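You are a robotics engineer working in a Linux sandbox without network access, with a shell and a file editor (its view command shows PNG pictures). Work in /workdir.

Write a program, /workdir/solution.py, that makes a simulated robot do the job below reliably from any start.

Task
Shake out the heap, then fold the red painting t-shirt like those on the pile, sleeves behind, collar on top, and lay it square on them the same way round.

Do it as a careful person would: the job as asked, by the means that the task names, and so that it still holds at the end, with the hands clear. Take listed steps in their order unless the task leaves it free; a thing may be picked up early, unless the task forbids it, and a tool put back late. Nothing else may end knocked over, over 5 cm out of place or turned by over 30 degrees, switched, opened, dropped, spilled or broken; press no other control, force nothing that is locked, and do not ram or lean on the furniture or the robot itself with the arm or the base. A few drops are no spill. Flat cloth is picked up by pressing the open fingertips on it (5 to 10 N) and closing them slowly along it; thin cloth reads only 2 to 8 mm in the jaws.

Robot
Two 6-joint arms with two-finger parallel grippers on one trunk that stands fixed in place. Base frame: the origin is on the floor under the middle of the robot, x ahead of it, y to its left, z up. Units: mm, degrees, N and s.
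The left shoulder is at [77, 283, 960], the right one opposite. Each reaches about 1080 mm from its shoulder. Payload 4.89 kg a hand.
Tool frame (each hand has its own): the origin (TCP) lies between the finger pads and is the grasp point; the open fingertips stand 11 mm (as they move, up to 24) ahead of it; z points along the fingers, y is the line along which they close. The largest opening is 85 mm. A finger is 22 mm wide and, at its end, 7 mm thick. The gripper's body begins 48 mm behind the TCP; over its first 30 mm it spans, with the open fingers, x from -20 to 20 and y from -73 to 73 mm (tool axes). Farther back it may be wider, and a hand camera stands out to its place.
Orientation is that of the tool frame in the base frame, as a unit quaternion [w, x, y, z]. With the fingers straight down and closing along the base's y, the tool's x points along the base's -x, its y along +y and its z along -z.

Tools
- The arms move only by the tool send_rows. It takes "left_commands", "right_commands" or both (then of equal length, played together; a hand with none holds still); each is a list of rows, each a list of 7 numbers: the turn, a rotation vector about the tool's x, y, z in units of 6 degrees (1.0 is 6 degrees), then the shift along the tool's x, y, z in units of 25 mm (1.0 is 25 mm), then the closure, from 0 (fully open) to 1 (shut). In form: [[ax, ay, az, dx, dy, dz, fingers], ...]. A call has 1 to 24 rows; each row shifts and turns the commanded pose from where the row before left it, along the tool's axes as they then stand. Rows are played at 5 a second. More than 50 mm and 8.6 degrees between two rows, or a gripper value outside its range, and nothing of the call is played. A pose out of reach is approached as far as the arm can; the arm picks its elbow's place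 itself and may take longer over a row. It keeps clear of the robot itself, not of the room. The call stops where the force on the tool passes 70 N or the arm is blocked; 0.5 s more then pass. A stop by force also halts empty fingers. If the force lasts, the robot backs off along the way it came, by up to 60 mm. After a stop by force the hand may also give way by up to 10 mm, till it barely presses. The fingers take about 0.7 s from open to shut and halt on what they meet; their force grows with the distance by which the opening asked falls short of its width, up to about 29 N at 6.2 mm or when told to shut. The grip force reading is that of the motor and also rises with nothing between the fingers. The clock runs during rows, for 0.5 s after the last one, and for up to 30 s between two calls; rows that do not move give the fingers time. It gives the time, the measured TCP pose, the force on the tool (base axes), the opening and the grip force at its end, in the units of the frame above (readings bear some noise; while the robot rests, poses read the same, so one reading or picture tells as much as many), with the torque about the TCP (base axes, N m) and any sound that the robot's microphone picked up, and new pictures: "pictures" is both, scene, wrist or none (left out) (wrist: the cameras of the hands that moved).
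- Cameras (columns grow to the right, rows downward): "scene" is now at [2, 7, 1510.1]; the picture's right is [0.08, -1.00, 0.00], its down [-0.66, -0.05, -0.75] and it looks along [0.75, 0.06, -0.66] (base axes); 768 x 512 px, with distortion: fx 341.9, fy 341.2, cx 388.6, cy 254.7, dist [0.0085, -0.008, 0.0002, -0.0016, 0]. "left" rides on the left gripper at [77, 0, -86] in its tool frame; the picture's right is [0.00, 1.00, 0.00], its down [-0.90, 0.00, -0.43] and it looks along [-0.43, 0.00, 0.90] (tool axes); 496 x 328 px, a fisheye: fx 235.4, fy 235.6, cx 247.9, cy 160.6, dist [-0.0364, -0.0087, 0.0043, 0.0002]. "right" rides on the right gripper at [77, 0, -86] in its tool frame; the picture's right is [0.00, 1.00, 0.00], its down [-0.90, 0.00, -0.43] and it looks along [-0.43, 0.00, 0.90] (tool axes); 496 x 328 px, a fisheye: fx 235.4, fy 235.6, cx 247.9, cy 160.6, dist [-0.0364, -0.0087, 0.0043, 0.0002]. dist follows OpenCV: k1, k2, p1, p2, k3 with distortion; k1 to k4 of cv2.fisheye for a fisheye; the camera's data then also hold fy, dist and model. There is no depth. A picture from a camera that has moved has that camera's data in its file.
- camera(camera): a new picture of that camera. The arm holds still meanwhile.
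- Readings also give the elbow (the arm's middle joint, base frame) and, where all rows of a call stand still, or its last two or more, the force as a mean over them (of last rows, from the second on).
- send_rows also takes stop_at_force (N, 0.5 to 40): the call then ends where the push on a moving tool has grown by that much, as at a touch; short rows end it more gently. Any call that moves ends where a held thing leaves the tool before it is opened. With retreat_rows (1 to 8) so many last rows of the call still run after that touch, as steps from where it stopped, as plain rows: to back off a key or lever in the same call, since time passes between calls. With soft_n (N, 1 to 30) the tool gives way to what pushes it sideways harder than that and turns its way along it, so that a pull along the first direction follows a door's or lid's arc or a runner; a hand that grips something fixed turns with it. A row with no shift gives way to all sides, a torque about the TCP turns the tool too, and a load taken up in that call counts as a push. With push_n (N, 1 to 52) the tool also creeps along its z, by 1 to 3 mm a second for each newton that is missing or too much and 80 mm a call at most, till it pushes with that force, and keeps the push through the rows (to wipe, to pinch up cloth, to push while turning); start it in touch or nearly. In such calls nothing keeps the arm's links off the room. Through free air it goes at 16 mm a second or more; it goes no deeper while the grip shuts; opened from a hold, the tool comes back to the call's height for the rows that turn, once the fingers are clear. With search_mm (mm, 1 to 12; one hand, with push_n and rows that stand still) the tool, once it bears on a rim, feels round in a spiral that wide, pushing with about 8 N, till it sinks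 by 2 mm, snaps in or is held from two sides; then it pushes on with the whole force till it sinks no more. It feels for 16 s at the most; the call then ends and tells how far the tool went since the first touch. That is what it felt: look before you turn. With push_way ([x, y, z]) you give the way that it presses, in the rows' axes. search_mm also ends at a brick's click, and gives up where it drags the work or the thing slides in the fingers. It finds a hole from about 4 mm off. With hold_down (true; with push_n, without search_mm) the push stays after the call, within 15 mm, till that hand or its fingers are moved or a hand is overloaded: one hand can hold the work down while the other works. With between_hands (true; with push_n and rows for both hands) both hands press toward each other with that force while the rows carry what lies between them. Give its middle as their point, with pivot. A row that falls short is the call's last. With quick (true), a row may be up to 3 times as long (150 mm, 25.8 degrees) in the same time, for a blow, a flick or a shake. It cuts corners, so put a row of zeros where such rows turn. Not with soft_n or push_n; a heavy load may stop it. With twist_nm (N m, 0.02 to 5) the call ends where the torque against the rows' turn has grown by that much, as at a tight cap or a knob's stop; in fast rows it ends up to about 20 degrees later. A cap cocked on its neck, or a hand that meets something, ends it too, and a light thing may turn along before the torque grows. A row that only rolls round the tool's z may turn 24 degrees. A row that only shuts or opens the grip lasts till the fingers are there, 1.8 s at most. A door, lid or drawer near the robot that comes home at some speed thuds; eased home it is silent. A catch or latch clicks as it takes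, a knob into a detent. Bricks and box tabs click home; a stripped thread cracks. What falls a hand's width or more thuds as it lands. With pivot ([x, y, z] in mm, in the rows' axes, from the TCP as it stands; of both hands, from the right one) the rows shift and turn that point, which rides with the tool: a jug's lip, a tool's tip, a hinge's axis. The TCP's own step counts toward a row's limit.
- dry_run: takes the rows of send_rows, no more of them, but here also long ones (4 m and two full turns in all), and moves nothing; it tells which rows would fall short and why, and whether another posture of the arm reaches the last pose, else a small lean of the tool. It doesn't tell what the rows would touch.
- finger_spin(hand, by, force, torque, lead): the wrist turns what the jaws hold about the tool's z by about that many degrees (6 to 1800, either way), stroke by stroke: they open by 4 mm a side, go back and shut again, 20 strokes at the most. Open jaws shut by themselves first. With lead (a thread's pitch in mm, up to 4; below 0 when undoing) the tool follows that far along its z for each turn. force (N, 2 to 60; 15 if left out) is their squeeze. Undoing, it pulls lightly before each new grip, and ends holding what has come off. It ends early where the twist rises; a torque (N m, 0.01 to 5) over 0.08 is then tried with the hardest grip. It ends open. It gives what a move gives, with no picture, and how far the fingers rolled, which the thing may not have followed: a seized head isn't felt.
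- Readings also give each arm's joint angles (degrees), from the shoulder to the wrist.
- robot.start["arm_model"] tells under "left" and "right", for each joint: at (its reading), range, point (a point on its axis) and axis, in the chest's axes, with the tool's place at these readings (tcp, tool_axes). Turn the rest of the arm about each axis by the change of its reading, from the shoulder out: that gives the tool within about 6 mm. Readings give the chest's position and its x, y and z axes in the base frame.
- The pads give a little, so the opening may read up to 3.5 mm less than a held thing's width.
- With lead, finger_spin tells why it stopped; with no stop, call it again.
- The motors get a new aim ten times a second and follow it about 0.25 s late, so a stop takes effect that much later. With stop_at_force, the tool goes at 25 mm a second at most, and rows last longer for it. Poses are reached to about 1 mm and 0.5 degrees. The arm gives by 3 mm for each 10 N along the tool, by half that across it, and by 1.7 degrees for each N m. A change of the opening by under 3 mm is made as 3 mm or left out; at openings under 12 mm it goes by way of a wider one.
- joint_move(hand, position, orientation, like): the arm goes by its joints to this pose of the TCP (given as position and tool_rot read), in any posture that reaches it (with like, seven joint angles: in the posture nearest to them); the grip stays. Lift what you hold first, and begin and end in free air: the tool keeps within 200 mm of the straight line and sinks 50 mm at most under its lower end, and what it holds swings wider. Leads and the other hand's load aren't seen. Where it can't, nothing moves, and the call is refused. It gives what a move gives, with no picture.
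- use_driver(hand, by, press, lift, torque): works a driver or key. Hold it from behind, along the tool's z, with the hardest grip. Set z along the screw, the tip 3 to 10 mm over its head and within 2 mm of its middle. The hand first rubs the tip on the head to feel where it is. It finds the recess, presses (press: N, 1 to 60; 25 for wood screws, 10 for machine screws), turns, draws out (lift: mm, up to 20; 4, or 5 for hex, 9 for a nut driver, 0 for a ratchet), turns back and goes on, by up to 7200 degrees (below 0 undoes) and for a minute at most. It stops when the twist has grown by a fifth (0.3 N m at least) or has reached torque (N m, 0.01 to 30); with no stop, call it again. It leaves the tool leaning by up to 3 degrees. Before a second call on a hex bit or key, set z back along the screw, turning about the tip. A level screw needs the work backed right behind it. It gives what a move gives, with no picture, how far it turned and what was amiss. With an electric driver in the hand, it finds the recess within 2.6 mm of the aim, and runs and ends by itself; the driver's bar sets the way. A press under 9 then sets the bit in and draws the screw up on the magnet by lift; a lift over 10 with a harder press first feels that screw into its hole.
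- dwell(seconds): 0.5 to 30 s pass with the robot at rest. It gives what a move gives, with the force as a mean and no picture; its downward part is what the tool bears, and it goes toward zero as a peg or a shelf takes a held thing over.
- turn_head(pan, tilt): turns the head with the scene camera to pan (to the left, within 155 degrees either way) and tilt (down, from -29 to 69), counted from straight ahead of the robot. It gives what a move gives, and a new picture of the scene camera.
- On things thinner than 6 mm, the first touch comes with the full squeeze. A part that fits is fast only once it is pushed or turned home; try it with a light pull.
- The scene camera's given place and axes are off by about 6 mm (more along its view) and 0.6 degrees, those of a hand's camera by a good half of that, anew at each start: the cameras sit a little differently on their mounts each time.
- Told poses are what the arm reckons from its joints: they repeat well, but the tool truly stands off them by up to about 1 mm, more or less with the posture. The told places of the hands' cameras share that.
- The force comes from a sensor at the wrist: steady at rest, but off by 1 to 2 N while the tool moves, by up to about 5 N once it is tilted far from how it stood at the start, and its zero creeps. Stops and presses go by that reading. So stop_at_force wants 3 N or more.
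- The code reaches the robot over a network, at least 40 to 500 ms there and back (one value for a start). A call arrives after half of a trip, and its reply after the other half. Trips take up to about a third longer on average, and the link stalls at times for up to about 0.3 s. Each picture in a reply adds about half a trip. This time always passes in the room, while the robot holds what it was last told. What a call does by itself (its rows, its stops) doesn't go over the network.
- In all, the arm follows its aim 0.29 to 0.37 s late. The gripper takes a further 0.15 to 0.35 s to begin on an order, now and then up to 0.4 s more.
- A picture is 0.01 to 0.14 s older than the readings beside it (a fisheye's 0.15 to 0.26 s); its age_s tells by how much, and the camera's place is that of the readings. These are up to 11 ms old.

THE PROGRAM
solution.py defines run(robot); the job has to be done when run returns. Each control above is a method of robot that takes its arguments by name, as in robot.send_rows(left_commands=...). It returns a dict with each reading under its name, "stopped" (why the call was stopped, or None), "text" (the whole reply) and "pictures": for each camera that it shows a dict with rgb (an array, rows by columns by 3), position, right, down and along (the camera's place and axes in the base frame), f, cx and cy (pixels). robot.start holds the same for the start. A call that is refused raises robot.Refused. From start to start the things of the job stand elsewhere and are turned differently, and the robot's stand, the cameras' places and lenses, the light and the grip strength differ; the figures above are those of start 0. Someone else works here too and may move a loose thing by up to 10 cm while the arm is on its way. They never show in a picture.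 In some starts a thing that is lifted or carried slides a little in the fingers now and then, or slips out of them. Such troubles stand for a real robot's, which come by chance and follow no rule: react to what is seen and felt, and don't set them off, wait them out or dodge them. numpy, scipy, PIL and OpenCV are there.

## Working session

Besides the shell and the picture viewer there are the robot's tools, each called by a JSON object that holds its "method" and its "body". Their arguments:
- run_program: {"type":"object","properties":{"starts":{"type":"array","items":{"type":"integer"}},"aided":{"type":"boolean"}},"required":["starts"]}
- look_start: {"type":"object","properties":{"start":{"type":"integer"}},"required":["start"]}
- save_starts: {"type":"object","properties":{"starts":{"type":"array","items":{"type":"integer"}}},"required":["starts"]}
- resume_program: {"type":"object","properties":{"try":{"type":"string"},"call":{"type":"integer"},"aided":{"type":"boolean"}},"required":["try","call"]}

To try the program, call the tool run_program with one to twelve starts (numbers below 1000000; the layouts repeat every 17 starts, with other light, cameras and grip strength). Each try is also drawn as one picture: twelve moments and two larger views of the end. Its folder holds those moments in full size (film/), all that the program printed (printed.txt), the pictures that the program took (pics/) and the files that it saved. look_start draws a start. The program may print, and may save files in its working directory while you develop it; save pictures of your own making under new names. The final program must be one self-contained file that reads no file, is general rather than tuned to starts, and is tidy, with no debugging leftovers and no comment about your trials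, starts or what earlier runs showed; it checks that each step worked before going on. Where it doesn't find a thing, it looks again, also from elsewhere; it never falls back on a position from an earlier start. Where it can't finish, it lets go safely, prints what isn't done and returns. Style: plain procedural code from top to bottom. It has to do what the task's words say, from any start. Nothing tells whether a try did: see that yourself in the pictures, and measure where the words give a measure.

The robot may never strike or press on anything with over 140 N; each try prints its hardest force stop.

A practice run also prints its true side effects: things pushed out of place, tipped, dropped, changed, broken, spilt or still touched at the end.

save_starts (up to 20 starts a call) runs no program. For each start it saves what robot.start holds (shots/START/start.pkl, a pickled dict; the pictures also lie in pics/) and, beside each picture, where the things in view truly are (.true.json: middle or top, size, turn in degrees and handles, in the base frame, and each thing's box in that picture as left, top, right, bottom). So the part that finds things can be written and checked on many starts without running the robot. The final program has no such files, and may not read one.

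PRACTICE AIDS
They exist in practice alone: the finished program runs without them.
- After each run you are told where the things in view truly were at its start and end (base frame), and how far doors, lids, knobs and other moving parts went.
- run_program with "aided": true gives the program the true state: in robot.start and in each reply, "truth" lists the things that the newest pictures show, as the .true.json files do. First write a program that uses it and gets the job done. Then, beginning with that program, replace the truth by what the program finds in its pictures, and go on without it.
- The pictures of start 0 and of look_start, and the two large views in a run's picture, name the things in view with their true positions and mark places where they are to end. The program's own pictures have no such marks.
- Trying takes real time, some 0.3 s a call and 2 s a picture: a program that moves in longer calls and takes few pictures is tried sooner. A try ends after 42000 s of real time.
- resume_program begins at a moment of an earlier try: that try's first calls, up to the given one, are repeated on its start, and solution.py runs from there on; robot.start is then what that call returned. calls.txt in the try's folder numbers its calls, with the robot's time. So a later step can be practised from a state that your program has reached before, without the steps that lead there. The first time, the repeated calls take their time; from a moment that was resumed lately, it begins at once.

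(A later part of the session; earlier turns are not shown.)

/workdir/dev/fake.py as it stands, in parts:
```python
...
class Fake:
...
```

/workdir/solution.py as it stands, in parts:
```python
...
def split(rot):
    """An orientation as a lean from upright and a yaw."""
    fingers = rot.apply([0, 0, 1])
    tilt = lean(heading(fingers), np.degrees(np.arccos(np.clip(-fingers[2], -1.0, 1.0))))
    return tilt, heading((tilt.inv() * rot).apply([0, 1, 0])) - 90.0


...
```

```bash
cd /workdir/dev; sed -n 381,760p c_steps.py
```

```text
            return np.array([np.linalg.norm((spot(along, across * SIDE[hand]) - S['base'][hand])[:, :2], axis=1) for hand in HANDS])

        far = np.maximum(reach(440.0, 155.0), reach(488.0, 85.0)).max(axis=0)
        near = reach(-35.0, 100.0).min(axis=0)
        lead = (pile['middle'] - spot(70.0, 0.0)) @ way(0.75 * angle + 0.25 * pile['angle'])
        excesses = [(far - 880.0, 0.5), (far - 1020.0, 3), (far - 1050.0, 20), (430.0 - near, 0.5), (325.0 - near, 20),
                    (265.0 - reach(-80.0, 155.0).min(axis=0), 20), (lead - 10.0, 1), (-50.0 - lead, 0.5),
                    (35.0 - spot(48.0, -155.0)[:, 0], 10), (35.0 - spot(48.0, 155.0)[:, 0], 10), (80.0 - spot(70.0, 0.0)[:, 0], 10),
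                    (spot(500.0, 85.0)[:, 0] + 100.0 - S['wall'], 3), (25.0 - spot(456.0, -175.0)[:, 1], 10),
                    (20.0 - spot(100.0, -235.0)[:, 1], 5)]
        excesses += [(45.0 - off_pile(spot(*tip)), 5) for tip in ((40.0, 220.0), (134.0, 260.0), (217.0, 207.0), (456.0, 175.0))]
        cost = sum(np.maximum(excess, 0.0) * weight for excess, weight in excesses)
        cost += 2.0 * abs(angle) + 1.5 * abs(angle - pile['angle'])
        places.append((cost.min(), necks[np.argmin(cost)], float(angle)))
    dev_log('place', min(places, key=lambda place: place[0]))  #dev
    return min(places, key=lambda place: place[0])[1:]


# ---------------------------------------------------------------- shaking out and spreading

def some_tip(cloth):
    """A tip by which the left hand can lift the shirt however it lies: at the collar, if that is known."""
    cells = points(morph(on_table(cloth), cv2.MORPH_ERODE, 14.0))
    reach = np.linalg.norm((cells - S['base']['left'])[:, :2], axis=1)
    cells = cells[(reach > 320.0) & (reach < 980.0) & (abs(off_pile(cells) - 5.0) > 38.0)]
    if not len(cells):
        raise Trouble('no part of the shirt can be taken')
    outward = cells - S['shirt']
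    point = cells[np.argmax(np.linalg.norm(outward, axis=1) if S['collar'] is None else outward @ way(S['collar']))]
    return point + unit(point - S['shirt']) * 12.0, heading(point - S['shirt'])


def take_tip(cloth, tip, angle):
    point = tip - way(angle) * 22.0
    level = S['pile_top'] + 6.0 if off_pile(point) < 0.0 else 5.0
    pinch(cloth, dict(left=(point, angle + 90.0)), gap=60.0, level=level, right=parked())
    S.update(untouched=False, collar=None, load=None)


def take_tips(cloth, tips):
    tips = [dev_check(hand, *tip, None) for hand, tip in zip(HANDS, tips)]  #dev
    pinch(cloth, {hand: (tip - way(angle) * 24.0, angle + 90.0) for hand, (tip, angle) in zip(HANDS, tips)}, gap=50.0, level=5.0)


def shake_out(cloth, tip):
    """Lift the shirt by this tip, shake it and lay it down as a rope. Gives its outline and its two ends."""
    dev_mark('heap')  #dev
    take_tip(cloth, *tip)
    spot = np.array([S['near'] + 130.0, 260.0, 0.0])
    ends = [np.array([x, y, 0.0]) for x in range(45, 300, 10) for y in range(40, 91, 10)]
    end = min(ends, key=lambda end: end[0] + 2.0 * end[1] + 999.0 * (min(distance(hand, end) for hand in HANDS) < 320.0))
    start = np.array([425.0, end[1] + np.sqrt(600.0 ** 2 - (425.0 - end[0]) ** 2), 0.0])
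    ahead = unit(end - start)
    rot = down(bearing('left', spot) + np.clip(wrap(yaw_of('left') - bearing('left', spot)), -60.0, 60.0))
    held = pose('left')[0]
    clear = at(held, 500.0) if off_pile(held) < 0.0 else at(held * 0.6 + spot * 0.4, 250.0)
    shakes = [dict(left=(at(spot, z),), step=149) for z in (465.0, 605.0, 465.0, 605.0, 465.0, 585.0)]
    move(dict(left=(clear,), step=70), dict(left=(at(spot, 585.0), rot), step=90))
    move(*shakes, dict(left=(at(start, 585.0), lean(0.0, 25.0) * rot), step=65))
    check_hold(['left'])
    dev_mark('rope')  #dev
    move(*[dict(left=(at(start + ahead * far, z), lean(0.0, tilt) * rot), step=step)
           for far, z, tilt, step in ((20.0, 535.0, 25.0, 55), (280.0, 330.0, 10.0, 70), (480.0, 130.0, 0.0, 75), (600.0, 38.0, 0.0, 55))])
    check_hold(['left'])
    away = dict(left=(at(start * 0.6 + end * 0.4, 260.0),), step=120)
    cloth = survey((start + end) / 2, opened(['left']), lifted(['left']), away)[0]
    return cloth, [corner(on_table(cloth), heading(ahead * sign)) for sign in (-1.0, 1.0)]


def swing_and_lay(middle):
    """Lift the cloth by both hands, swing it out and lay it down beyond the hands. Then look at it."""
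    span = min(length(pose('left')[0] - pose('right')[0]) - 10.0, 385.0)
    yaws = carried_yaws(middle, 0.0, span)

    def both(ahead, z, tilt, **pace):
        return side_by_side(middle + [ahead, 0.0, z], 0.0, span, yaws, tilt, **pace)

    top, fast, out = 423.0, dict(step=149, turn=25), 285.0
    while out > 200.0 and any(distance(hand, both(out, top, 0.0)[hand][0]) > 980.0 for hand in HANDS):
        out -= 5.0
    move(raised(HANDS, 40.0), both(out, top, 30.0, step=70))
    check_hold(HANDS)
    move(both(out - 285.0, top, 0.0, rows=2, **fast), dict(rows=1), both(out, top + 10.0, 30.0, rows=2, **fast), dict(rows=2),
         both(out - 50.0, 297.0, 25.0, **fast), both(out * 0.55, 175.0, 16.0, **fast), both(out * 0.25, 80.0, 8.0, **fast),
         both(0.0, 34.0, 0.0, step=35))
    check_hold(HANDS)
    return survey(middle + [200.0, 0.0, 0.0], opened(HANDS), lifted(HANDS))


def spread_out(cloth, tips):
    """Swing the shirt out by two tips, and take new hold till its hem lies open at the far side."""
    middle = np.array([S['near'], 265.0, 0.0])
    middle[0] -= np.clip(distance('right', middle + [300.0, -210.0, 0.0]) - 950.0, 0.0, 20.0)
    for attempt in range(4):
        take_tips(cloth, tips)
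        dev_mark('diag' if attempt == 0 and D['tag'] == 'rope' else 'sleeves')  #dev
        cloth, pictures = swing_and_lay(middle)
        hem = hem_corners(cloth, 0.0)
        if hem:
            return cloth, pictures, hem
        side = 1.0 if corner(cloth, 0.0)[0][1] > middle[1] else -1.0
        tips = [corner(on_table(cloth), side * angle) for angle in (25.0, -105.0)][::int(side)]
    raise Trouble('the hem did not come to lie open')


def lay_flat(cloth, hem):
    """Lift the shirt by both corners of its hem, shake it and lay it down smooth, collar first.
    Before that it is dipped onto its back, which lets the sleeves fall open."""
    neck, angle = choose_place()
    across = unit(hem[0] - hem[1])
    outward = heading(across) - 90.0
    pinch(cloth, {hand: (point - across * SIDE[hand] * 20.0 - way(outward) * 13.0, outward) for hand, point in zip(HANDS, hem)})
    dev_mark('flat')  #dev
    span = length(pose('left')[0] - pose('right')[0])
    yaws = carried_yaws(neck + way(angle) * 200.0, angle, span)

    def both(along, z, tilt, step):
        return side_by_side(at(neck + way(angle) * along, z), angle, span, yaws, tilt, step=step)

    if OPT['dip']:  #dev
        far = 220.0
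        while far > 140.0 and any(distance(hand, both(far, 0.0, 0.0, 0)[hand][0]) > 925.0 for hand in HANDS):
            far -= 10.0
        shakes = [both(far, z, 30.0, 149) for z in (420.0, 520.0, 420.0, 510.0)]
        move(raised(HANDS, 40.0), both(far, 510.0, 30.0, 70), *shakes, pictures='scene')
        check_hold(HANDS)
        move(both(far - 20.0, 455.0, 28.0, 60), both(far * 0.45, 370.0, 15.0, 70), both(-60.0, OPT['dip'], 0.0, 70), pictures='scene')
        move(both(-80.0, 530.0, 0.0, OPT['rise']), dict(rows=1), pictures='scene')
    else:  #dev
        shakes = [both(-80.0, z, 0.0, 149) for z in (430.0, 550.0, 430.0, 530.0)]  #dev
        move(raised(HANDS, 40.0), both(170.0, 330.0, 20.0, 70), both(-80.0, 530.0, 0.0, 70), *shakes, dict(rows=2), pictures='scene')  #dev
    check_hold(HANDS)
    move(both(-55.0, 465.0, 0.0, 70), both(70.0, 398.0, 15.0, 72), both(208.0, 314.0, 25.0, 82), both(355.0, 177.0, 12.0, 70),
         both(422.0, 75.0, 0.0, 62), both(440.0, 34.0, 0.0, 25))
    check_hold(HANDS)
    cloth, pictures = survey(neck + way(angle) * 230.0, opened(HANDS), lifted(HANDS))
    return cloth, pictures, measure(cloth, angle, 0.52)


def lies_flat(shape):
    """Whether this is the outline of a smooth t-shirt with its collar at the near end."""
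    _, _, size, slices = shape
    dev_shape('flat', *shape)  #dev
    body, shoulders = abs(slices[slices[:, 0] > 255.0, 1:]), abs(slices[5:9, 1:])
    return 448.0 < size < 505.0 and np.all(abs(body - 177.0) < 24.0) and np.all(shoulders > 150.0) and slices[0, 1] - slices[0, 2] < 260.0


def open_out():
    """Shake the shirt out and spread it face down with its hem at the far side. Gives its outline and shape."""
    dev_mark('heap')  #dev
    cloth = look_for_shirt()
    if S['untouched']:
        tip = loose_end(cloth)
    else:
        cloth, (tip, _) = shake_out(cloth, some_tip(cloth))
    for _ in range(2):
        cloth, tips = shake_out(cloth, tip)
        for _ in range(3):
            cloth, pictures, hem = spread_out(cloth, tips)
            dev_log('spots', paint_spots(pictures, cloth))  #dev
            if paint_spots(pictures, cloth) >= 3:
                break
            cloth, pictures, shape = lay_flat(cloth, hem)
            dev_log('spots', paint_spots(pictures, cloth), 'area', cloth.sum() * CELL ** 2)  #dev
            if paint_spots(pictures, cloth) >= 3:
                break
            if lies_flat(shape):
                return cloth, shape
            dev_log('NOT FLAT')  #dev
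            tips = [corner(on_table(cloth), shape[1] + 110.0 * SIDE[hand]) for hand in HANDS]
        else:
            raise Trouble('the shirt did not come to lie smooth')
        # The front lies up. Shaken out by its other sleeve, the shirt lands the other way up.
        tip = corner(on_table(cloth), 115.0)
    raise Trouble('the shirt did not come to lie face down')


# ---------------------------------------------------------------- folding and stacking

def insist(good, fault):
    """A fault is a reason to begin again; in the last attempt it is only reported."""
    dev_log('insist', bool(good), fault)  #dev
    if not good and not S['last']:
        raise Trouble(fault)
    if not good:
        print('Not as it should be: %s.' % fault)


def fold_side(cloth, shape, side, part):
    """Fold the sleeve or the hem of one side of the shirt onto its back."""
    neck, angle, size, slices = shape
    ahead, outward = way(angle), way(angle + 90.0 * side)
    fold = S['pile']['width'] / 2 + OPT['fold']
    if part == 'sleeve':
        tip = corner(cloth & ~beyond(neck + ahead * size * 0.55, angle), angle + 100.0 * side)[0]
        start = tip - outward * 24.0 + ahead * np.clip(140.0 - (tip - neck) @ ahead, -15.0, 15.0)
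        end = start + outward * (2 * fold + 38.0 - (tip + start - 2 * neck) @ outward) - ahead * 12.0
        end += ahead * max(65.0 - (end - neck) @ ahead, 0.0)
    else:
        tip = corner(cloth & beyond(neck + ahead * size * 0.7, angle), angle + 55.0 * side)[0]
        start = tip - outward * 13.0 - ahead * 22.0
        end = neck + ahead * (size - 22.0) + outward * (2 * fold + 10.0 - np.median(slices[-12:, 1] - slices[-12:, 2]) / 2)
    inside = max(18.0 - start[1], 0.0) / abs(outward[1])
    start, end = start - outward * inside, end + outward * inside

    def strain(hand):
        reaches = np.array([distance(hand, start), distance(hand, end - outward * 170.0)])
        return np.sum(np.maximum(reaches - 870.0, 0.0) + 10.0 * np.maximum(310.0 - reaches, 0.0) + 0.1 * abs(reaches - 600.0))

    dev_mark(part + 'RL'[side > 0])  #dev
    hand = min(HANDS, key=strain)
    aloft = np.array([pose('left')[0][0] - 40.0, max(start[1] + 280.0, end[1] + 380.0), 300.0])
    other = dict(right=parked()) if hand == 'left' else dict(left=(aloft,))
    aside = pinch(cloth, {hand: (start, angle + 90.0)}, **other)
    legs = turn_over({hand: end}, angle - 90.0 * side, 22.0 + 0.2 * length(end - start), aside, 17.0, 35.0)
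    return survey(neck + ahead * size / 2, *legs, level=8.0)[0]


def fold_sides(cloth, shape):
    """Fold both sides with their sleeves onto the back, so that a strip as wide as the pile is left."""
    S['collar'] = shape[1] + 180.0
    for side in (-1, 1):
        for part in ('sleeve', 'hem'):
            cloth = fold_side(cloth, shape, side, part)
    shape = measure(cloth, shape[1])
    dev_shape('strip', *shape)  #dev
    _, _, size, slices = shape
    width = np.median(slices[:24, 1] - slices[:24, 2])
    insist(size > 435.0 and -10.0 < width - S['pile']['width'] < 36.0 and np.max(abs(slices[:, 1:])) < width / 2 + 18.0,
           'the sides are not folded in evenly')
    return cloth, shape


def near_corners(cloth, shape, inset):
    """For each hand, a point just inside the corner of the cloth's near end."""
    origin, angle, _, slices = shape
    ahead, left = way(angle), way(angle + 90.0)
    cells, corners = points(cloth) - origin, {}
    for hand, edge in zip(HANDS, np.median(slices[1:6, 1:], axis=0)):
        across = SIDE[hand] * np.clip(abs(edge) - 22.0, 76.0, 98.0)
        corners[hand] = origin + left * across + ahead * (np.percentile(cells[abs(cells @ left - across) < 12.0] @ ahead, 1.0) + inset)
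    return corners


def check_packet(cloth, angle):
    """Check that the folded shirt has the pile's size and that nothing sticks out. Gives its shape."""
    shape = measure(cloth, angle)
    dev_shape('packet', *shape)  #dev
    _, _, size, slices = shape
    sides = abs(np.median(slices[:, 1:], axis=0))
    insist(abs(size - S['pile']['length'] - 22.0) < 24.0 and abs(sides.sum() - S['pile']['width'] - 10.0) < 23.0,
           'the folded shirt is not the size of those on the pile')
    dev_log('out', (abs(slices[:, 1:]).max(axis=0) - sides).round(), 'fill', round(cloth.sum() * CELL ** 2 / size / sides.sum(), 2))  #dev
    insist(np.all(abs(slices[:, 1:]) < sides + 14.0) and cloth.sum() * CELL ** 2 > 0.86 * size * sides.sum(),
           'the folded shirt is not square, or something sticks out of it')
    return shape


def fold_in_half(cloth, shape):
    """Carry the shoulders over the hem, so that the shirt gets the pile's length with its collar on top."""
    dev_mark('half')  #dev
    origin, angle = shape[:2]
    ahead, left = way(angle), way(angle + 90.0)
    grips = near_corners(cloth, shape, 18.0)
    aside = pinch(cloth, {hand: (point, angle) for hand, point in grips.items()}, gap=52.0, level=8.0)
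    S['collar'] = angle
    far = 2 * (S['pile']['length'] + OPT['longer']) - 15.0
    ends = {hand: fingertips(hand) + ahead * (far - 2 * (point - origin) @ ahead) + left * SIDE[hand] * 4.0 for hand, point in grips.items()}
    back = 0.0
    while any(distance(hand, end + ahead * (STROKE - back)) > 1055.0 for hand, end in ends.items()):
        back += 10.0
    if back:
        dev_log('back', back)  #dev
        move(raised(HANDS, 12.0), dict(step=30, **{hand: (pose(hand)[0] + UP * 15.0 - ahead * (back + 10.0),) for hand in HANDS}))
    legs = turn_over({hand: end - ahead * back for hand, end in ends.items()}, angle, OPT['arch'], aside, 28.0, 20.0)
    cloth = find_cloth([peer(origin + ahead * (far * 0.75 - back), 380.0, *legs)], 16.0)
    return cloth, check_packet(cloth, angle)


def lift_onto_pile(cloth, shape):
    """Lift the folded shirt by both corners of its fold and lay it, collar first, on the pile before it."""
    dev_mark('draw')  #dev
    fold, angle, size, _ = shape
    pinch(cloth, {hand: (point, angle) for hand, point in near_corners(cloth, shape, 20.0).items()}, gap=55.0, level=12.0)
    middle, last = pile_pose()
    packet = fold + way(angle) * (size / 2 - OPT['draw_short'])
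    ends = {hand: middle + spin(last - angle).apply(fingertips(hand) - packet + way(angle + 90.0) * SIDE[hand] * 6.0) for hand in HANDS}
    yaws = {hand: yaw_of(hand) + last - angle for hand in HANDS}
    finals = laying_poses(ends, last + 180.0, yaws, S['pile_top'] + 14.0, 0.0, OPT['draw_stroke'])
    start, end = at(pose('left')[0] + pose('right')[0], 0.0) / 2, at(finals['left'][0] + finals['right'][0], 0.0) / 2
    path, far = curve((start, angle), (end, last), 180.0, 5.0), length(end - start)
    legs = []
    for togo, height in [(far - 8.0, 0.0)] + OPT['draw_path']:
        t = max(1.0 - togo / far, 0.03)
        point, course = path[int(t * (len(path) - 1))]
        legs.append(dict(step=70 if legs else 45))
        for hand, (place, rot) in finals.items():
            turning = Slerp([0, 1], Rotation.concatenate([pose(hand)[1], rot]))
            aside = spin(course - angle).apply(pose(hand)[0] - start) * (1 - t) + spin(course - last).apply(place - end) * t
            legs[-1][hand] = (at(point + aside, place[2] + height), turning(t))
    move(*legs[:4], pictures='scene')
    check_hold(HANDS)
    move(*legs[4:], dict(step=20, **finals))
    check_hold(HANDS)
    dev_mark('laid')  #dev
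    return peer(middle, 430.0, *stroke_and_leave(finals, way(last + 180.0) * OPT['draw_stroke']))


def check_stack(picture):
    """Check that the folded shirt lies square on the pile, and note how it lies."""
    cloth = find_cloth([picture], S['pile_top'] + 10.0)
    dev_final(cloth, pile_pose(), picture)  #dev
    middle, angle = shirt_pose(cloth, S['pile']['angle'])
    offset, turn = spin(-angle).apply(middle - S['pile']['middle']), angle - S['pile']['angle']
    check_packet(cloth, angle)
    insist(np.max(abs(offset)) + abs(turn) < 20.0 and pile_showing(picture, cloth) < 1200.0, 'the shirt does not lie square on the pile')
    S['load'] = offset, turn


def clear_up():
    """Let go. If the pile is not in its place, take the shirt off it and slide it back."""
    dev_mark('clear')  #dev
    let_go()
    if S['home'] is None:
        return
    cloth = look_for_shirt()
    if np.min(off_pile(points(cloth))) < 15.0:
        take_tip(cloth, *some_tip(cloth))
        spot = at([min(S['pile']['middle'][0] + 330.0, S['wall'] - 200.0), 270.0], 0.0)
        rot = lean(0.0, 25.0) * down(yaw_of('left'))
        move(dict(left=(at(pose('left')[0], 480.0), rot), step=70), dict(left=(at(spot - [50.0, 0.0, 0.0], 480.0),), step=70))
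        move(dict(left=(at(spot, 90.0),), step=70), opened(['left'], 60.0), dict(left=(at(spot, 220.0),)))
        S['shirt'] = spot
    see_pile(peer(S['pile']['middle'], 400.0))
    return_pile()


def do_job():
    cloth, shape = open_out()
    cloth, shape = fold_sides(cloth, shape)
    cloth, shape = fold_in_half(cloth, shape)
    dev_force('packet')  #dev
    fetch_pile(*shape[:2])
    check_stack(lift_onto_pile(cloth, shape))
    dev_force('laid')  #dev
    picture = return_pile()
    S['collar'] = S['pile']['angle']
    if picture:
        check_stack(picture)
    dev_force('home')  #dev


def run(robot):
    S.update(robot=robot, now=dict(robot.start), pressed=dict.fromkeys(HANDS, 0.0), untouched=True, collar=None, home=None, load=None,
             closure={hand: max(closure_for(robot.start[hand + '_finger_gap']), 0.0) for hand in HANDS})
    try:
        find_work()
    except (Trouble, robot.Refused) as trouble:
        print('Nothing is done: %s.' % trouble)
        return
    for attempt in range(ATTEMPTS):
        S['last'] = attempt == ATTEMPTS - 1
        dev_attempt(attempt)  #dev
        try:
            if attempt:
                clear_up()
            do_job()
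            print('The red t-shirt lies folded on the pile.')
            return
        except (Trouble, robot.Refused) as trouble:
            print('Attempt %d stopped: %s.' % (attempt + 1, trouble))
            dev_log('TROUBLE', D['tag'], trouble)  #dev
    print('Not done: the red t-shirt does not lie neatly folded on the pile.')
    try:
        clear_up()
    except (Trouble, robot.Refused) as trouble:
        print('Could not clear up: %s.' % trouble)
```

```bash
cd /workdir/dev; cat z_dev.py; cat fake.py; cat v.py; cat mk.sh
```

```text
# ---- development hooks
import os,time,pickle,traceback
D={'n':0,'tag':'start'}
FULL=[(235,100),(225,215),(190,215),(130,165),(60,92),(12,25)]
NEAR=[(240,90),(230,180),(195,182),(130,148),(60,86),(12,24)]
OPT=dict(fold=13.0,longer=30.0,arch=140.0,draw_short=5.0,draw_stroke=30.0,draw_path=FULL,dip=240.,rise=70,by_position=2,force=None,deadline=8000,lenient=False)
class Stop(Exception): pass
def dev_log(*a):
    print(*a,file=D['log'],flush=True)
def dev_truth(name='red painting'):
    t=S['now'].get('truth') or []
    return [o for o in t if o['name'].startswith(name)]
def dev_reply(control,arguments,r):
    D['n']+=1; now=S['now']
    extra=[l for l in r['text'].split('\n') if l and not l.startswith(('left_','right_','chest','head pan','time_s','left joints','right joints'))]
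    rows=len(arguments.get('left_commands') or arguments.get('right_commands') or [])
    dev_log(f"#{D['n']} {D['tag']} {control[:4]}{rows}{'P' if 'push_n' in arguments else ''} real {time.time()-D['t0']:.0f} sim {now['time_s']}",*[f"{h[0]}:{np.round(pose(h)[0]).astype(int).tolist()} g{now[h+'_finger_gap']} f{now[h+'_grasp_force']} F{np.round(now[h+'_force']).astype(int).tolist()}" for h in HANDS],'STOP '+str(r['stopped']) if r['stopped'] else '',' | '.join(extra)[:200])
    if r.get('pictures'):
        for o in dev_truth():
            dev_log('   T',[np.round(in_frame(k)).astype(int).tolist() for k in o['own_corners']],'neck',np.round(in_frame(o['neck'])).astype(int).tolist(),'open',o['lies_open'],'top',o['top_z']-738)
        if D['tag'] in('fetch','draw','laid','return','fin','clear'):
            for o in dev_truth('folded'): dev_log('   P',in_frame(o['centre']).round(),round(o['yaw']+90+np.degrees(S['turn'].as_rotvec()[2])))
        if not D.get('fake'): pickle.dump(dict(r,frame=(-np.degrees(S['turn'].as_rotvec()[2]),S['origin'],S['wall'])),open(f"k{D['n']:03d}_{D['tag']}.pkl",'wb'))
def dev_mark(tag):
    if D.get('attempt') and (time.time()-D['t0']>OPT['deadline'] or D.get('forced') and tag=='sleeveR'): raise Stop()
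    D['tag']=tag
def dev_guard(hand,p,q,need):
    if length(p-q)>1 or need>45: dev_log('   guard',hand,p.round(),(q-p).round(),'lean',need)
def dev_cloth(pictures,level,cloth): D['cloth']=cloth
def dev_check(name,tip,angle,idx):
    o=dev_truth()
    if o and not D.get('fake'):
        K=[in_frame(k) for k in o[0]['own_corners']]; d=[length((k-tip)[:2]) for k in K]
        dev_log('check',name,tip.round(),round(angle),'dist',np.round(d))
    return tip,angle
def dev_shape(name,origin,angle,size,slices):
    dev_log('shape',name,origin.round()[:2],round(angle,1),'len',round(size),'\n     L',slices[::2,1].round().astype(int).tolist(),'\n     R',slices[::2,2].round().astype(int).tolist())
def dev_push_pinch(targets,poses):
    for hand in targets:
        call('send_rows',push_n=8.0,pictures='none',push_way=poses[hand][3].inv().apply(-UP).tolist(),**{hand+'_commands':[[0,0,0,0,0,0,1.0]]})
        S['pressed'][hand],S['closure'][hand]=4.0,1.0
def dev_force(where):
    if OPT['force']==where:
        OPT['force']=None; D['forced']=True; raise Trouble('forced at '+where)
def dev_attempt(n):
    D['attempt']=n
    if OPT['lenient']: S['last']=True
def dev_final(cloth,pile,picture):
    D['tag']='fin'
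    m,a,l,w=rectangle(points(cloth)); d=m-pile[0]
    s='final off %.0f %.0f turn %.0f size %.0f x %.0f fill %.2f green %d'%(d@way(pile[1]),d@way(pile[1]+90),wrap(a-pile[1]),l,w,cloth.sum()*CELL**2/l/w,pile_showing(picture,cloth))
    dev_log(s); print(s)
    call('camera',camera='scene')
real_run=run
def run(robot):
    D['log']=open('log.txt','w'); D['t0']=time.time(); D['start']=int(os.getcwd().split('start')[-1])
    OPT.update(VARIANTS.get(D['start'],{})); dev_log(OPT)
    try: real_run(robot)
    except Stop: print('dev deadline in',D['tag'])
    except Exception:
        dev_log(traceback.format_exc()); print(D['tag'],traceback.format_exc().strip().split('\n')[-1][:200])
import pickle,json,sys,os,numpy as np,cv2
from scipy.spatial.transform import Rotation as Rot
exec(open('/workdir/dev/lib1.py').read().split("SIDE={'left'")[0].split('def init')[0]); SIDE={'left':1,'right':-1}
exec('def joints'+open('/workdir/dev/lib1.py').read().split('def joints')[1])
class Refused(Exception): pass
SH=np.array([(0,25),(60,0),(155,48),(271,134),(207,217),(172,206),(175,456)],float); SH=np.vstack([SH,SH[::-1]*[-1,1]])
def segdist(a,b,c,d):
    t=np.linspace(0,1,8)[:,None]; P=a+(b-a)*t; Q=c+(d-c)*t
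    return np.linalg.norm(P[:,None]-Q[None],axis=2).min()
class Fake:
    Refused=Refused
    def __init__(s,n,G):
        s.G=G; s.n=n; s.start=pickle.load(open(f'/workdir/shots/{n%17}/start.pkl','rb'))
        s.tr=json.load(open(f'/workdir/shots/{n%17}/pics/000_scene.true.json'))['things']+json.load(open(f'/workdir/shots/{n%17}/pics/000_left.true.json'))['things']
        s.r=dict(s.start); s.r['text']=''; s.poly=None; s.cmd={}; s.minarm=1e9; s.bad=[]; s.last={}; s.rays={}; s.minshelf=1e9
    def world(s,released):
        G=s.G; tag=G['D']['tag']; way=G['way']; S=G['S']
        L,R=G['pose']('left')[0],G['pose']('right')[0]
        def put(o,a,pts): return np.array([o+way(a)*x+way(a+90)*y for x,y in pts])[:,:2]
        if s.poly is None:
            o=[x for x in s.tr if x['name'].startswith('red paint')][0]; c=G['in_frame'](o['centre']); k=G['in_frame'](o['own_corners'][2]); a=G['heading'](k-c)
            s.poly=put(c,a,[(70,-35),(125,-35),(125,35),(70,35),(40,100),(-60,95),(-90,0),(-60,-95),(40,-100)])
            ps=[x for x in s.tr if x['name'].startswith('folded')]
            if ps: o=max(ps,key=lambda x:x['centre'][2]); s.pile=(G['in_frame'](o['centre']),o['yaw']+90+np.degrees(S['turn'].as_rotvec()[2]))
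            else: s.pile=(np.array([170+s.n%17*3,640+(s.n%3)*40,0.]),[-22,22][s.n%2])
            K={0:(218,736,8),1:(219,734,14),2:(205,728,8),4:(158,672,3),5:(231,762,26),6:(188,628,12),7:(203,729,-1),8:(213,747,10),9:(180,685,-18),10:(205,651,-18),11:(209,655,-25),13:(215,674,-5),14:(175,647,5)}.get(s.n%17)
            if K: s.pile=(np.array([K[0],K[1],0.]),K[2])
        if released:
            P={h:G['in_frame'](p) for h,p in s.rel.items()}
            if tag=='rope':
                e=P['left']; st=np.array([425,e[1]+np.sqrt(600**2-(425-e[0])**2),0]); s.poly=put(e,G['heading'](st-e),[(-10,0),(200,60),(380,50),(550,0),(380,-50),(200,-60)])
            if tag in('diag','sleeves','flat'):
                m=(P['left']+P['right'])/2; a=G['heading'](P['left']-P['right'])-90; s.m,s.a=m,a
                if tag=='diag': s.poly=put(m,a,[(0,-225),(170,-195),(325,25),(260,85),(205,65),(0,235)])
                if tag=='sleeves': s.poly=put(m,a,[(0,-230),(50,-190),(280,-215),(352,120),(70,172),(60,215),(0,230)])
                if tag=='flat': s.poly=put(m,a,[(d-443,np.clip(b,-275,275)) for b,d in SH]); s.lim=[-275,275]; s.hl=[-999,999]
            if tag[:-1] in('sleeve','hem') and tag[-1] in 'LR':
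                i=int(tag[-1]=='L'); (s.lim if tag[0]=='s' else s.hl)[i]=105*(1 if i else -1)
                s.poly=put(s.m,s.a,[(d-443,np.clip(b,*(s.lim if d<300 else s.hl))) for b,d in SH])
            if tag=='half':
                m=sum(P.values())/len(P); s.poly=put(m,s.a,[(50,105),(50,-105),(-190,-105),(-190,105)])
            if tag in('clear','rope'): s.on=False
            if tag=='clear': s.poly=put(P['left'],0,[(70,-35),(125,-35),(125,35),(70,35),(40,100),(-60,95),(-90,0),(-60,-95),(40,-100)])
            if tag=='laid': s.poly=put(sum(P.values())/2,s.pile[1],[(-25,105),(-25,-105),(215,-105),(215,105)]); s.on=True
    def shove(s,p,R):
        G=s.G; way=G['way']; p=G['in_frame'](p); R=G['S']['turn']*R
        if G['D']['tag'] not in('fetch','return') or p[2]>22: return
        c,a=s.pile; yaw=G['split'](R)[1]; k=round((G['heading'](c-p)-a)/90); half=122 if k%2==0 else 113
        if (c-p)@way(a+90*k)<half+2:
            na=a+(yaw-a+45)%90-45; nc=G['at'](p,0)+way(na+90*k)*half
            if getattr(s,'on',0): s.poly=(G['spin'](na-a).apply(np.c_[s.poly,np.zeros(len(s.poly))]-G['at'](c,0))+nc)[:,:2]
            s.pile=(nc,na)
    def render(s,h):
        G=s.G; pic=dict(s.start['pictures'][h])
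        if h=='scene': return pic
        p=np.array(s.r[h+'_position']); q=s.r[h+'_tool_rot']; R=Rot.from_quat([*q[1:],q[0]])
        pic.update(position=p+R.apply([77,0,-86]),right=R.apply([0,1,0]),down=R.apply([-0.9026,0,-0.4305]),along=R.apply([-0.4305,0,0.9026]))
        if h not in s.rays:
            uv=np.stack(np.meshgrid(np.arange(496.),np.arange(328.)),-1).reshape(-1,1,2); K=np.array([[pic['f'],0,pic['cx']],[0,pic['fy'],pic['cy']],[0,0,1]])
            s.rays[h]=cv2.fisheye.undistortPoints(uv,K,np.array(pic['dist'][:4],float)).reshape(328,496,2)
        xy=s.rays[h]; A=G['S']['turn'].apply(np.array([pic['right'],pic['down'],pic['along']])); d=xy[...,:1]*A[0]+xy[...,1:]*A[1]+A[2]; o=G['in_frame'](pic['position'])
        tex=np.zeros((1100,1700,3),np.uint8)+120; tex[200:1000,200:1500]=(200,175,125)
        def px(P): return np.round(np.asarray(P)[:,1::-1]+200).astype(np.int32)
        def samp(t,z):
            P=o+d*((z-o[2])/np.minimum(d[...,2:],-0.01)); return cv2.remap(t,(P[...,1]+200).astype(np.float32),(P[...,0]+200).astype(np.float32),cv2.INTER_LINEAR)
        end=getattr(s,'on',0)
        t2=np.zeros_like(tex); c,a=s.pile; way=G['way']
        cv2.fillPoly(t2,[px([c+way(a)*x+way(a+90)*y for x,y in((113,105),(113,-105),(-113,-105),(-113,105))])],(100,165,110))
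        cv2.ellipse(t2,tuple(px([c+way(a)*113])[0].tolist()),(60,60),-a,180,360,(80,135,90),12)
        cv2.fillPoly(t2 if end else tex,[px(s.poly)],(175,75,65))
        im=samp(tex,5); i2=samp(t2,59 if end else 34); m=i2.max(2)>60; im[m]=i2[m]
        g=s.r[h+'_finger_gap']; x=int(20+g*1.0)
        for sg in (-1,1): cv2.fillPoly(im,[np.array([(248+sg*x,205),(248+sg*(x+25),205),(248+sg*(x+130),328),(248+sg*(x-10),328)])],(40,40,40))
        pic['rgb']=im; return pic
    def rep(s,dt,cams=(),released=False,stopped=None):
        s.r['time_s']=round(s.r['time_s']+dt+0.8,1); s.G['S']['now'].update(s.r); s.world(released)
        s.r['pictures']={c:s.render(c) for c in cams}; s.r['stopped']=stopped
        return dict(s.r)
    def send_rows(s,left_commands=None,right_commands=None,quick=False,pictures='none',push_n=None,stop_at_force=None,**k):
        cm={h:r for h,r in (('left',left_commands),('right',right_commands)) if r}; n=len(next(iter(cm.values()))); G=s.G
        assert all(1<=len(r)<=24 and len(r)==n for r in cm.values())
        st={}; s.rel={}; stopped=None
        for h in SIDE:
            q=s.r[h+'_tool_rot']; st[h]=[np.array(s.r[h+'_position']),Rot.from_quat([*q[1:],q[0]])]
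            if h in cm and h in s.cmd: st[h][0]=s.cmd.pop(h)
        for i in range(n):
            for h,rows in cm.items():
                r=rows[i]; p,R=st[h]; m=3 if quick else 1
                if np.linalg.norm(r[3:6])*25>50*m or np.linalg.norm(r[:3])*6>8.6*m or not 0<=r[6]<=1: raise Refused(str(r))
                p=p+R.apply(np.array(r[3:6])*25); R=R*Rot.from_rotvec(np.radians(np.array(r[:3])*6)); st[h]=[p,R]
                j=joints(h,p,R); tag=G['D']['tag']
                if h=='left': s.shove(p,R)
                pf=G['in_frame'](p); w=G['in_frame'](p-R.apply([0,0,242]))
                if G['distance'](h,w)<(285 if pf[2]<70 else 240): s.bad.append((tag,h,'near',round(G['distance'](h,w)),pf.round().tolist()))
                if j is None or j[2]<5 or j[2]>160 or abs(j[5])>170 or j[1]>110 or j[1]<-90 or abs(j[0])>165 or not 12<j[4]<168: s.bad.append((tag,h,G['in_frame'](p).round().tolist(),None if j is None else j.round().tolist()))
                elif h in s.last and np.abs(j-s.last[h]).max()>42: s.bad.append((tag,h,'jump',(j-s.last[h]).round().tolist()))
                if j is not None: s.last[h]=j
                if s.r[h+'_finger_gap']<6 and r[6]<0.9 and tag not in('start',): s.rel[h]=p
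                s.r[h+'_finger_gap']=max(3,85*(1-r[6]))
            B={h:G['arm_balls'](h,G['in_frame'](st[h][0]),G['S']['turn']*st[h][1]) for h in SIDE}
            if B['left'] is not None and B['right'] is not None:
                a,b=B['left'],B['right']; d=(np.linalg.norm(a[:,None,:3]-b[None,:,:3],axis=2)-a[:,None,3]-b[None,:,3]).min()
                if d<s.minarm: s.minarm=d; s.armtag=(G['D']['tag'],G['D']['n'],i,[int(v) for v in np.unravel_index((np.linalg.norm(a[:,None,:3]-b[None,:,:3],axis=2)-a[:,None,3]-b[None,:,3]).argmin(),(10,10))],[G['in_frame'](st[h][0]).round().tolist() for h in SIDE])
            if stop_at_force and i==n-2: stopped='force'; break
        for h in cm:
            p,R=st[h]; q=R.as_quat(); s.r[h+'_position']=p.tolist(); s.r[h+'_tool_rot']=[q[3],*q[:3]]
            z=G['in_frame'](p)[2]; s.r[h+'_force']=[0,0,7.0 if z<45 or (z<95 and G['D']['tag'] in('clear','heap')) else 0.0]
            if push_n: s.cmd[h]=p+R.apply([0,0,4])
            elif n==4 and cm[h][-1][6]==1 and cm[h][0][6]<1: s.cmd[h]=p+R.apply([0,0,2.1])
        return s.rep(0.2*n+(2 if push_n else 0),{'none':[],'wrist':list(cm),'both':list(cm)+['scene'],'scene':['scene']}[pictures],bool(s.rel),stopped)
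    def camera(s,camera): return s.rep(-0.5,[camera])
    def turn_head(s,**k): return s.rep(0.5,['scene'])
    def dwell(s,seconds): return s.rep(seconds)
if __name__=='__main__':
    for n in [int(a) for a in sys.argv[1:]] or range(17):
        G={}; exec(open('/workdir/solution.py').read(),G); G['D']['fake']=True
        os.makedirs(f'/tmp/f/x_start{n}',exist_ok=True); os.chdir(f'/tmp/f/x_start{n}')
        r=Fake(n,G); print(n,end=' '); G['run'](r)
        print('    t',r.r['time_s'],'calls',G['D']['n'],'arms',round(r.minarm),r.armtag,'near',G['S'].get('near'),'bad',len(r.bad),r.bad[:3]); os.system(r"grep -h '^place\|^fetch\|^return\|^back\|TROUBLE\|Error' log.txt | sed 's/np.float64//g;s/array//g' | cut -c1-70 | tr '\n' '|'; echo")
VARIANTS={1:dict(force='laid'),2:dict(force='home'),3:dict(force='packet')}
#!/bin/bash
cd /workdir/dev; cat "$@" > /workdir/solution.py; python3 -m py_compile /workdir/solution.py; date
```

```bash
cd /workdir/dev; sed -i "s/if stop_at_force and i==n-2: stopped='force'; break/if stop_at_force and G['in_frame'](st['left'][0])[2]<(24+41 if np.linalg.norm((G['in_frame'](st['left'][0])-s.pile[0])[:2])<120 else 27): stopped='force'; break/" fake.py; sed -i "s/put(m,a,\[(d-443,np.clip(b,-275,275))/put(m,a,[(d*1.04-455,np.clip(b,-275,275))/; s/s.poly=put(s.m,s.a,\[(d-443,/s.poly=put(s.m,s.a,[(d*1.04-455,/" fake.py; ./mk.sh a_base.py b_see.py c_steps.py z_dev.py v.py; python3 -u fake.py 0 2>&1 | cut -c1-600; grep -v '^#' /tmp/f/x_start0/log.txt | head -30 | cut -c1-200; grep '^#' /tmp/f/x_start0/log.txt | head -20 | cut -c1-200
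```

```text
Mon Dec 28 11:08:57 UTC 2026
0 Attempt 1 stopped: the cloth is out of reach of the left hand.
Attempt 2 stopped: the cloth is out of reach of the left hand.
Attempt 3 stopped: the cloth is out of reach of the left hand.
Attempt 4 stopped: the cloth is out of reach of the left hand.
Not done: the red t-shirt does not lie neatly folded on the pile.
    t 26.9 calls 17 arms 355 ('heap', 8, 5, [5, 6], [[360.0, 102.0, 245.0], [46.0, -345.0, 270.0]]) near 35.0 bad 0 []
TROUBLE heap the cloth is out of reach of the left hand|TROUBLE heap the cloth is out of reach of the left hand|TROUBLE heap the cloth is out of reach of the left hand|TROUBLE heap the cloth is out of reach of the left hand|
{'fold': 13.0, 'longer': 30.0, 'arch': 140.0, 'draw_short': 5.0, 'draw_stroke': 30.0, 'draw_path': [(235, 100), (225, 215), (190, 215), (130, 165), (60, 92), (12, 25)], 'dip': 240.0, 'rise': 70, 'by_p
pile [218. 734.   0.] 6.937897833145797 [226. 207.] [0.04, 0.008, 0.0, 0.006] 0.97
table felt 739.0 [278. 499.   0.]
pile felt 38.0
pile [218. 736.   0.] 8.10697901255142 [231. 214.] [0.042, 0.006, 0.0, 0.005] 1.0
TROUBLE heap the cloth is out of reach of the left hand
TROUBLE heap the cloth is out of reach of the left hand
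TROUBLE heap the cloth is out of reach of the left hand
TROUBLE heap the cloth is out of reach of the left hand
#1 start came0 real 0 sim 0.3 l:[676, 361, 1065] g85.1 f0.2 F[0, 0, 0] r:[634, -220, 1065] g85.1 f0.1 F[0, 0, 0]  
#2 start send1 real 0 sim 1.3 l:[202, 444, 270] g85.0 f0.2 F[0, 0, 0] r:[168, -137, 270] g85.0 f0.1 F[0, 0, 0]  
#3 start send6 real 0 sim 3.3 l:[220, 593, 300] g85.0 f0.2 F[0, 0, 0] r:[46, -345, 270] g85.0 f0.1 F[0, 0, 0]  
#4 start send5 real 0 sim 5.1 l:[278, 499, 50] g3 f0.2 F[0, 0, 0] r:[46, -345, 270] g85.0 f0.1 F[0, 0, 0]  
#5 start send11 real 0 sim 8.1 l:[278, 499, 25] g3 f0.2 F[0, 0, 7] r:[46, -345, 270] g85.0 f0.1 F[0, 0, 0] STOP force 
#6 start send6 real 0 sim 10.1 l:[218, 734, 90] g3 f0.2 F[0, 0, 0] r:[46, -345, 271] g85.0 f0.1 F[0, 0, 0]  
#7 start send11 real 0 sim 13.1 l:[218, 734, 60] g3 f0.2 F[0, 0, 0] r:[46, -345, 271] g85.0 f0.1 F[0, 0, 0] STOP force 
#8 start send5 real 0 sim 14.9 l:[218, 677, 300] g85.0 f0.2 F[0, 0, 0] r:[46, -345, 270] g85.0 f0.1 F[0, 0, 0]  
#9 heap send7 real 1 sim 17.1 l:[360, 102, 245] g85.0 f0.2 F[0, 0, 0] r:[46, -345, 270] g85.0 f0.1 F[0, 0, 0]  
#10 heap send3 real 1 sim 18.5 l:[414, 212, 245] g85.0 f0.2 F[0, 0, 0] r:[46, -345, 270] g85.0 f0.1 F[0, 0, 0]  
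#11 clear send2 real 1 sim 19.7 l:[414, 212, 245] g50.0 f0.2 F[0, 0, 0] r:[46, -345, 270] g50.0 f0.1 F[0, 0, 0]  
#12 heap send2 real 1 sim 20.9 l:[418, 221, 245] g85.0 f0.2 F[0, 0, 0] r:[46, -345, 270] g85.0 f0.1 F[0, 0, 0]  
#13 clear send2 real 1 sim 22.1 l:[418, 221, 245] g50.0 f0.2 F[0, 0, 0] r:[46, -345, 270] g50.0 f0.1 F[0, 0, 0]  
#14 heap send2 real 1 sim 23.3 l:[419, 221, 245] g85.0 f0.2 F[0, 0, 0] r:[46, -345, 270] g85.0 f0.1 F[0, 0, 0]  
#15 clear send2 real 1 sim 24.5 l:[419, 221, 245] g50.0 f0.2 F[0, 0, 0] r:[46, -345, 270] g50.0 f0.1 F[0, 0, 0]  
#16 heap send2 real 1 sim 25.7 l:[419, 221, 245] g85.0 f0.2 F[0, 0, 0] r:[46, -345, 270] g85.0 f0.1 F[0, 0, 0]  
#17 clear send2 real 1 sim 26.9 l:[419, 221, 245] g50.0 f0.2 F[0, 0, 0] r:[46, -345, 270] g50.0 f0.1 F[0, 0, 0]  
```

```bash
cd /workdir/dev; grep -n "def shake_out" -A22 c_steps_012.py | cut -c1-200; grep -n "def pinch_pose" -A20 c_steps_012.py | cut -c1-200; cat > /tmp/t1.py <<'E'
import sys,os
sys.argv=['x']
src=open('/workdir/dev/fake.py').read().split("if __name__")[0]
exec(src)
G={}; exec(open('/workdir/solution.py').read(),G); G['D']['fake']=True
os.chdir('/tmp/f/x_start0')
old=G['loose_end']
def le(c):
    r=old(c); print('loose',r,G['S']['shirt'],c.sum()*4,G['S']['base']); return r
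G['loose_end']=le
r=Fake(0,G); G['run'](r); print(r.poly)
E
python3 /tmp/t1.py
```

```text
382:def shake_out(cloth, tip, angle):
383-    """Lift the shirt by this tip, shake it, lay it down as a rope and take both its ends."""
384-    pinch(cloth, dict(left=(tip - way(angle) * 22.0, angle + 90.0)), gap=60.0, level=8.0, right=parked())
385-    spot = np.array([S['near'] + 130.0, 260.0, 0.0])
386-    ends = [np.array([x, y, 0.0]) for x in range(45, 300, 10) for y in range(30, 91, 10)]
387-    end = min(ends, key=lambda end: end[0] + 2.0 * end[1] + 999.0 * (min(distance(hand, end) for hand in HANDS) < 320.0))
388-    start = np.array([425.0, end[1] + np.sqrt(600.0 ** 2 - (425.0 - end[0]) ** 2), 0.0])
389-    ahead = unit(end - start)
390-    rot = down(bearing('left', spot) + np.clip(wrap(yaw_of('left') - bearing('left', spot)), -60.0, 60.0))
391-    shakes = [dict(left=(at(spot, z),), step=149) for z in (465.0, 605.0, 465.0, 605.0, 465.0, 585.0)]
392-    move(dict(left=(at(pose('left')[0] * 0.6 + spot * 0.4, 250.0),), step=70), dict(left=(at(spot, 585.0), rot), step=90), *shakes)
393-    check_hold(['left'])
394-    dev_mark('rope')  #dev
395-    move(dict(left=(at(start, 585.0), lean(0.0, 25.0) * rot), step=65), dict(rows=1),
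396-         *[dict(left=(at(start + ahead * far, z), lean(0.0, tilt) * rot), step=step)
397-           for far, z, tilt, step in ((20.0, 535.0, 25.0, 55), (280.0, 330.0, 10.0, 70), (480.0, 130.0, 0.0, 75), (600.0, 38.0, 0.0, 55))])
398-    check_hold(['left'])
399-    cloth = survey((start + end) / 2, opened(['left']), lifted(['left']), dict(left=(at(start * 0.6 + end * 0.4, 260.0),), step=120))[0]
400-    take_tips(cloth, corner(cloth, heading(-ahead)), corner(cloth, heading(ahead)))
401-
402-
403-def take_tips(cloth, *tips):
404-    tips = [dev_check(hand, *tip, None) for hand, tip in zip(HANDS, tips)]  #dev
25:def pinch_pose(hand, point, closing, gap, level, inward):
26-    """The pose with both fingertips on the cloth, turned and leaning as little as the reach needs.
27-    Close to the other hand, the fingers lean inward, so that the wrists stay apart."""
28-    poses = []
29-    for aside in (0.0, 15.0, -15.0, 30.0, -30.0, 45.0, -45.0, 60.0, -60.0, 90.0):
30-        yaw = handy_yaw(hand, point, closing + aside)
31-        toward = yaw if abs(wrap(yaw - (bearing(hand, point) if inward is None else inward))) < 90.0 else yaw + 180.0
32-        for angle in range(0 if inward is None else 9, 49, 3):
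33-            rot = lean(toward, angle) * down(yaw)
34-            place = at(point, level + 11.0 * np.sin(np.radians(angle))) - rot.apply([0, 0, finger_length(gap)])
35-            if all(arm_balls(hand, place - rot.apply([0, 0, back]), rot) is not None for back in (-15.0, 110.0)):
36-                poses.append((0.6 * abs(aside) + angle, aside, angle, place, rot))
37-                break
38-    if not poses:
39-        raise Trouble('the cloth is out of reach of the %s hand' % hand)
40-    dev_log('pose', hand, np.round(point[:2]), 'aside, lean', min(poses, key=lambda each: each[0])[1:3])  #dev
41-    return min(poses, key=lambda each: each[0])[1:]
42-
43-
44-def inward_headings(places):
45-    """For hands that work close together, the heading from each to the other."""
loose (array([796.66666667, -14.33333333,   0.        ]), -64.35747449558046) [757.12460613  90.53451733   0.        ] 13964 {'left': array([-384.89593787,  494.84635412,  221.03348045]), 'right': array([-373.90067759, -345.08168104,  221.03348045])}
Attempt 1 stopped: the cloth is out of reach of the left hand.
loose (array([796.66666667,  -2.33333333,   0.        ]), -64.52850579945111) [757.97608559  96.82064191   0.        ] 12712 {'left': array([-384.89593787,  494.84635412,  221.03348045]), 'right': array([-373.90067759, -345.08168104,  221.03348045])}
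Attempt 2 stopped: the cloth is out of reach of the left hand.
loose (array([796.66666667,  -2.33333333,   0.        ]), -64.95232615614512) [757.97726555  97.11588254   0.        ] 12668 {'left': array([-384.89593787,  494.84635412,  221.03348045]), 'right': array([-373.90067759, -345.08168104,  221.03348045])}
Attempt 3 stopped: the cloth is out of reach of the left hand.
loose (array([796.66666667,  -2.33333333,   0.        ]), -64.95232615614512) [757.97726555  97.11588254   0.        ] 12668 {'left': array([-384.89593787,  494.84635412,  221.03348045]), 'right': array([-373.90067759, -345.08168104,  221.03348045])}
Attempt 4 stopped: the cloth is out of reach of the left hand.
Not done: the red t-shirt does not lie neatly folded on the pile.
[[856.27314524  34.74065291]
 [911.2120599   32.14919467]
 [914.51027947 102.0714497 ]
 [859.57136481 104.66290794]
 [832.66731655 171.00423885]
 [732.54279369 170.72153431]
 [698.09995783  77.24056803]
 [723.59048341 -19.06744361]
 [823.24383205 -28.77363265]]
```

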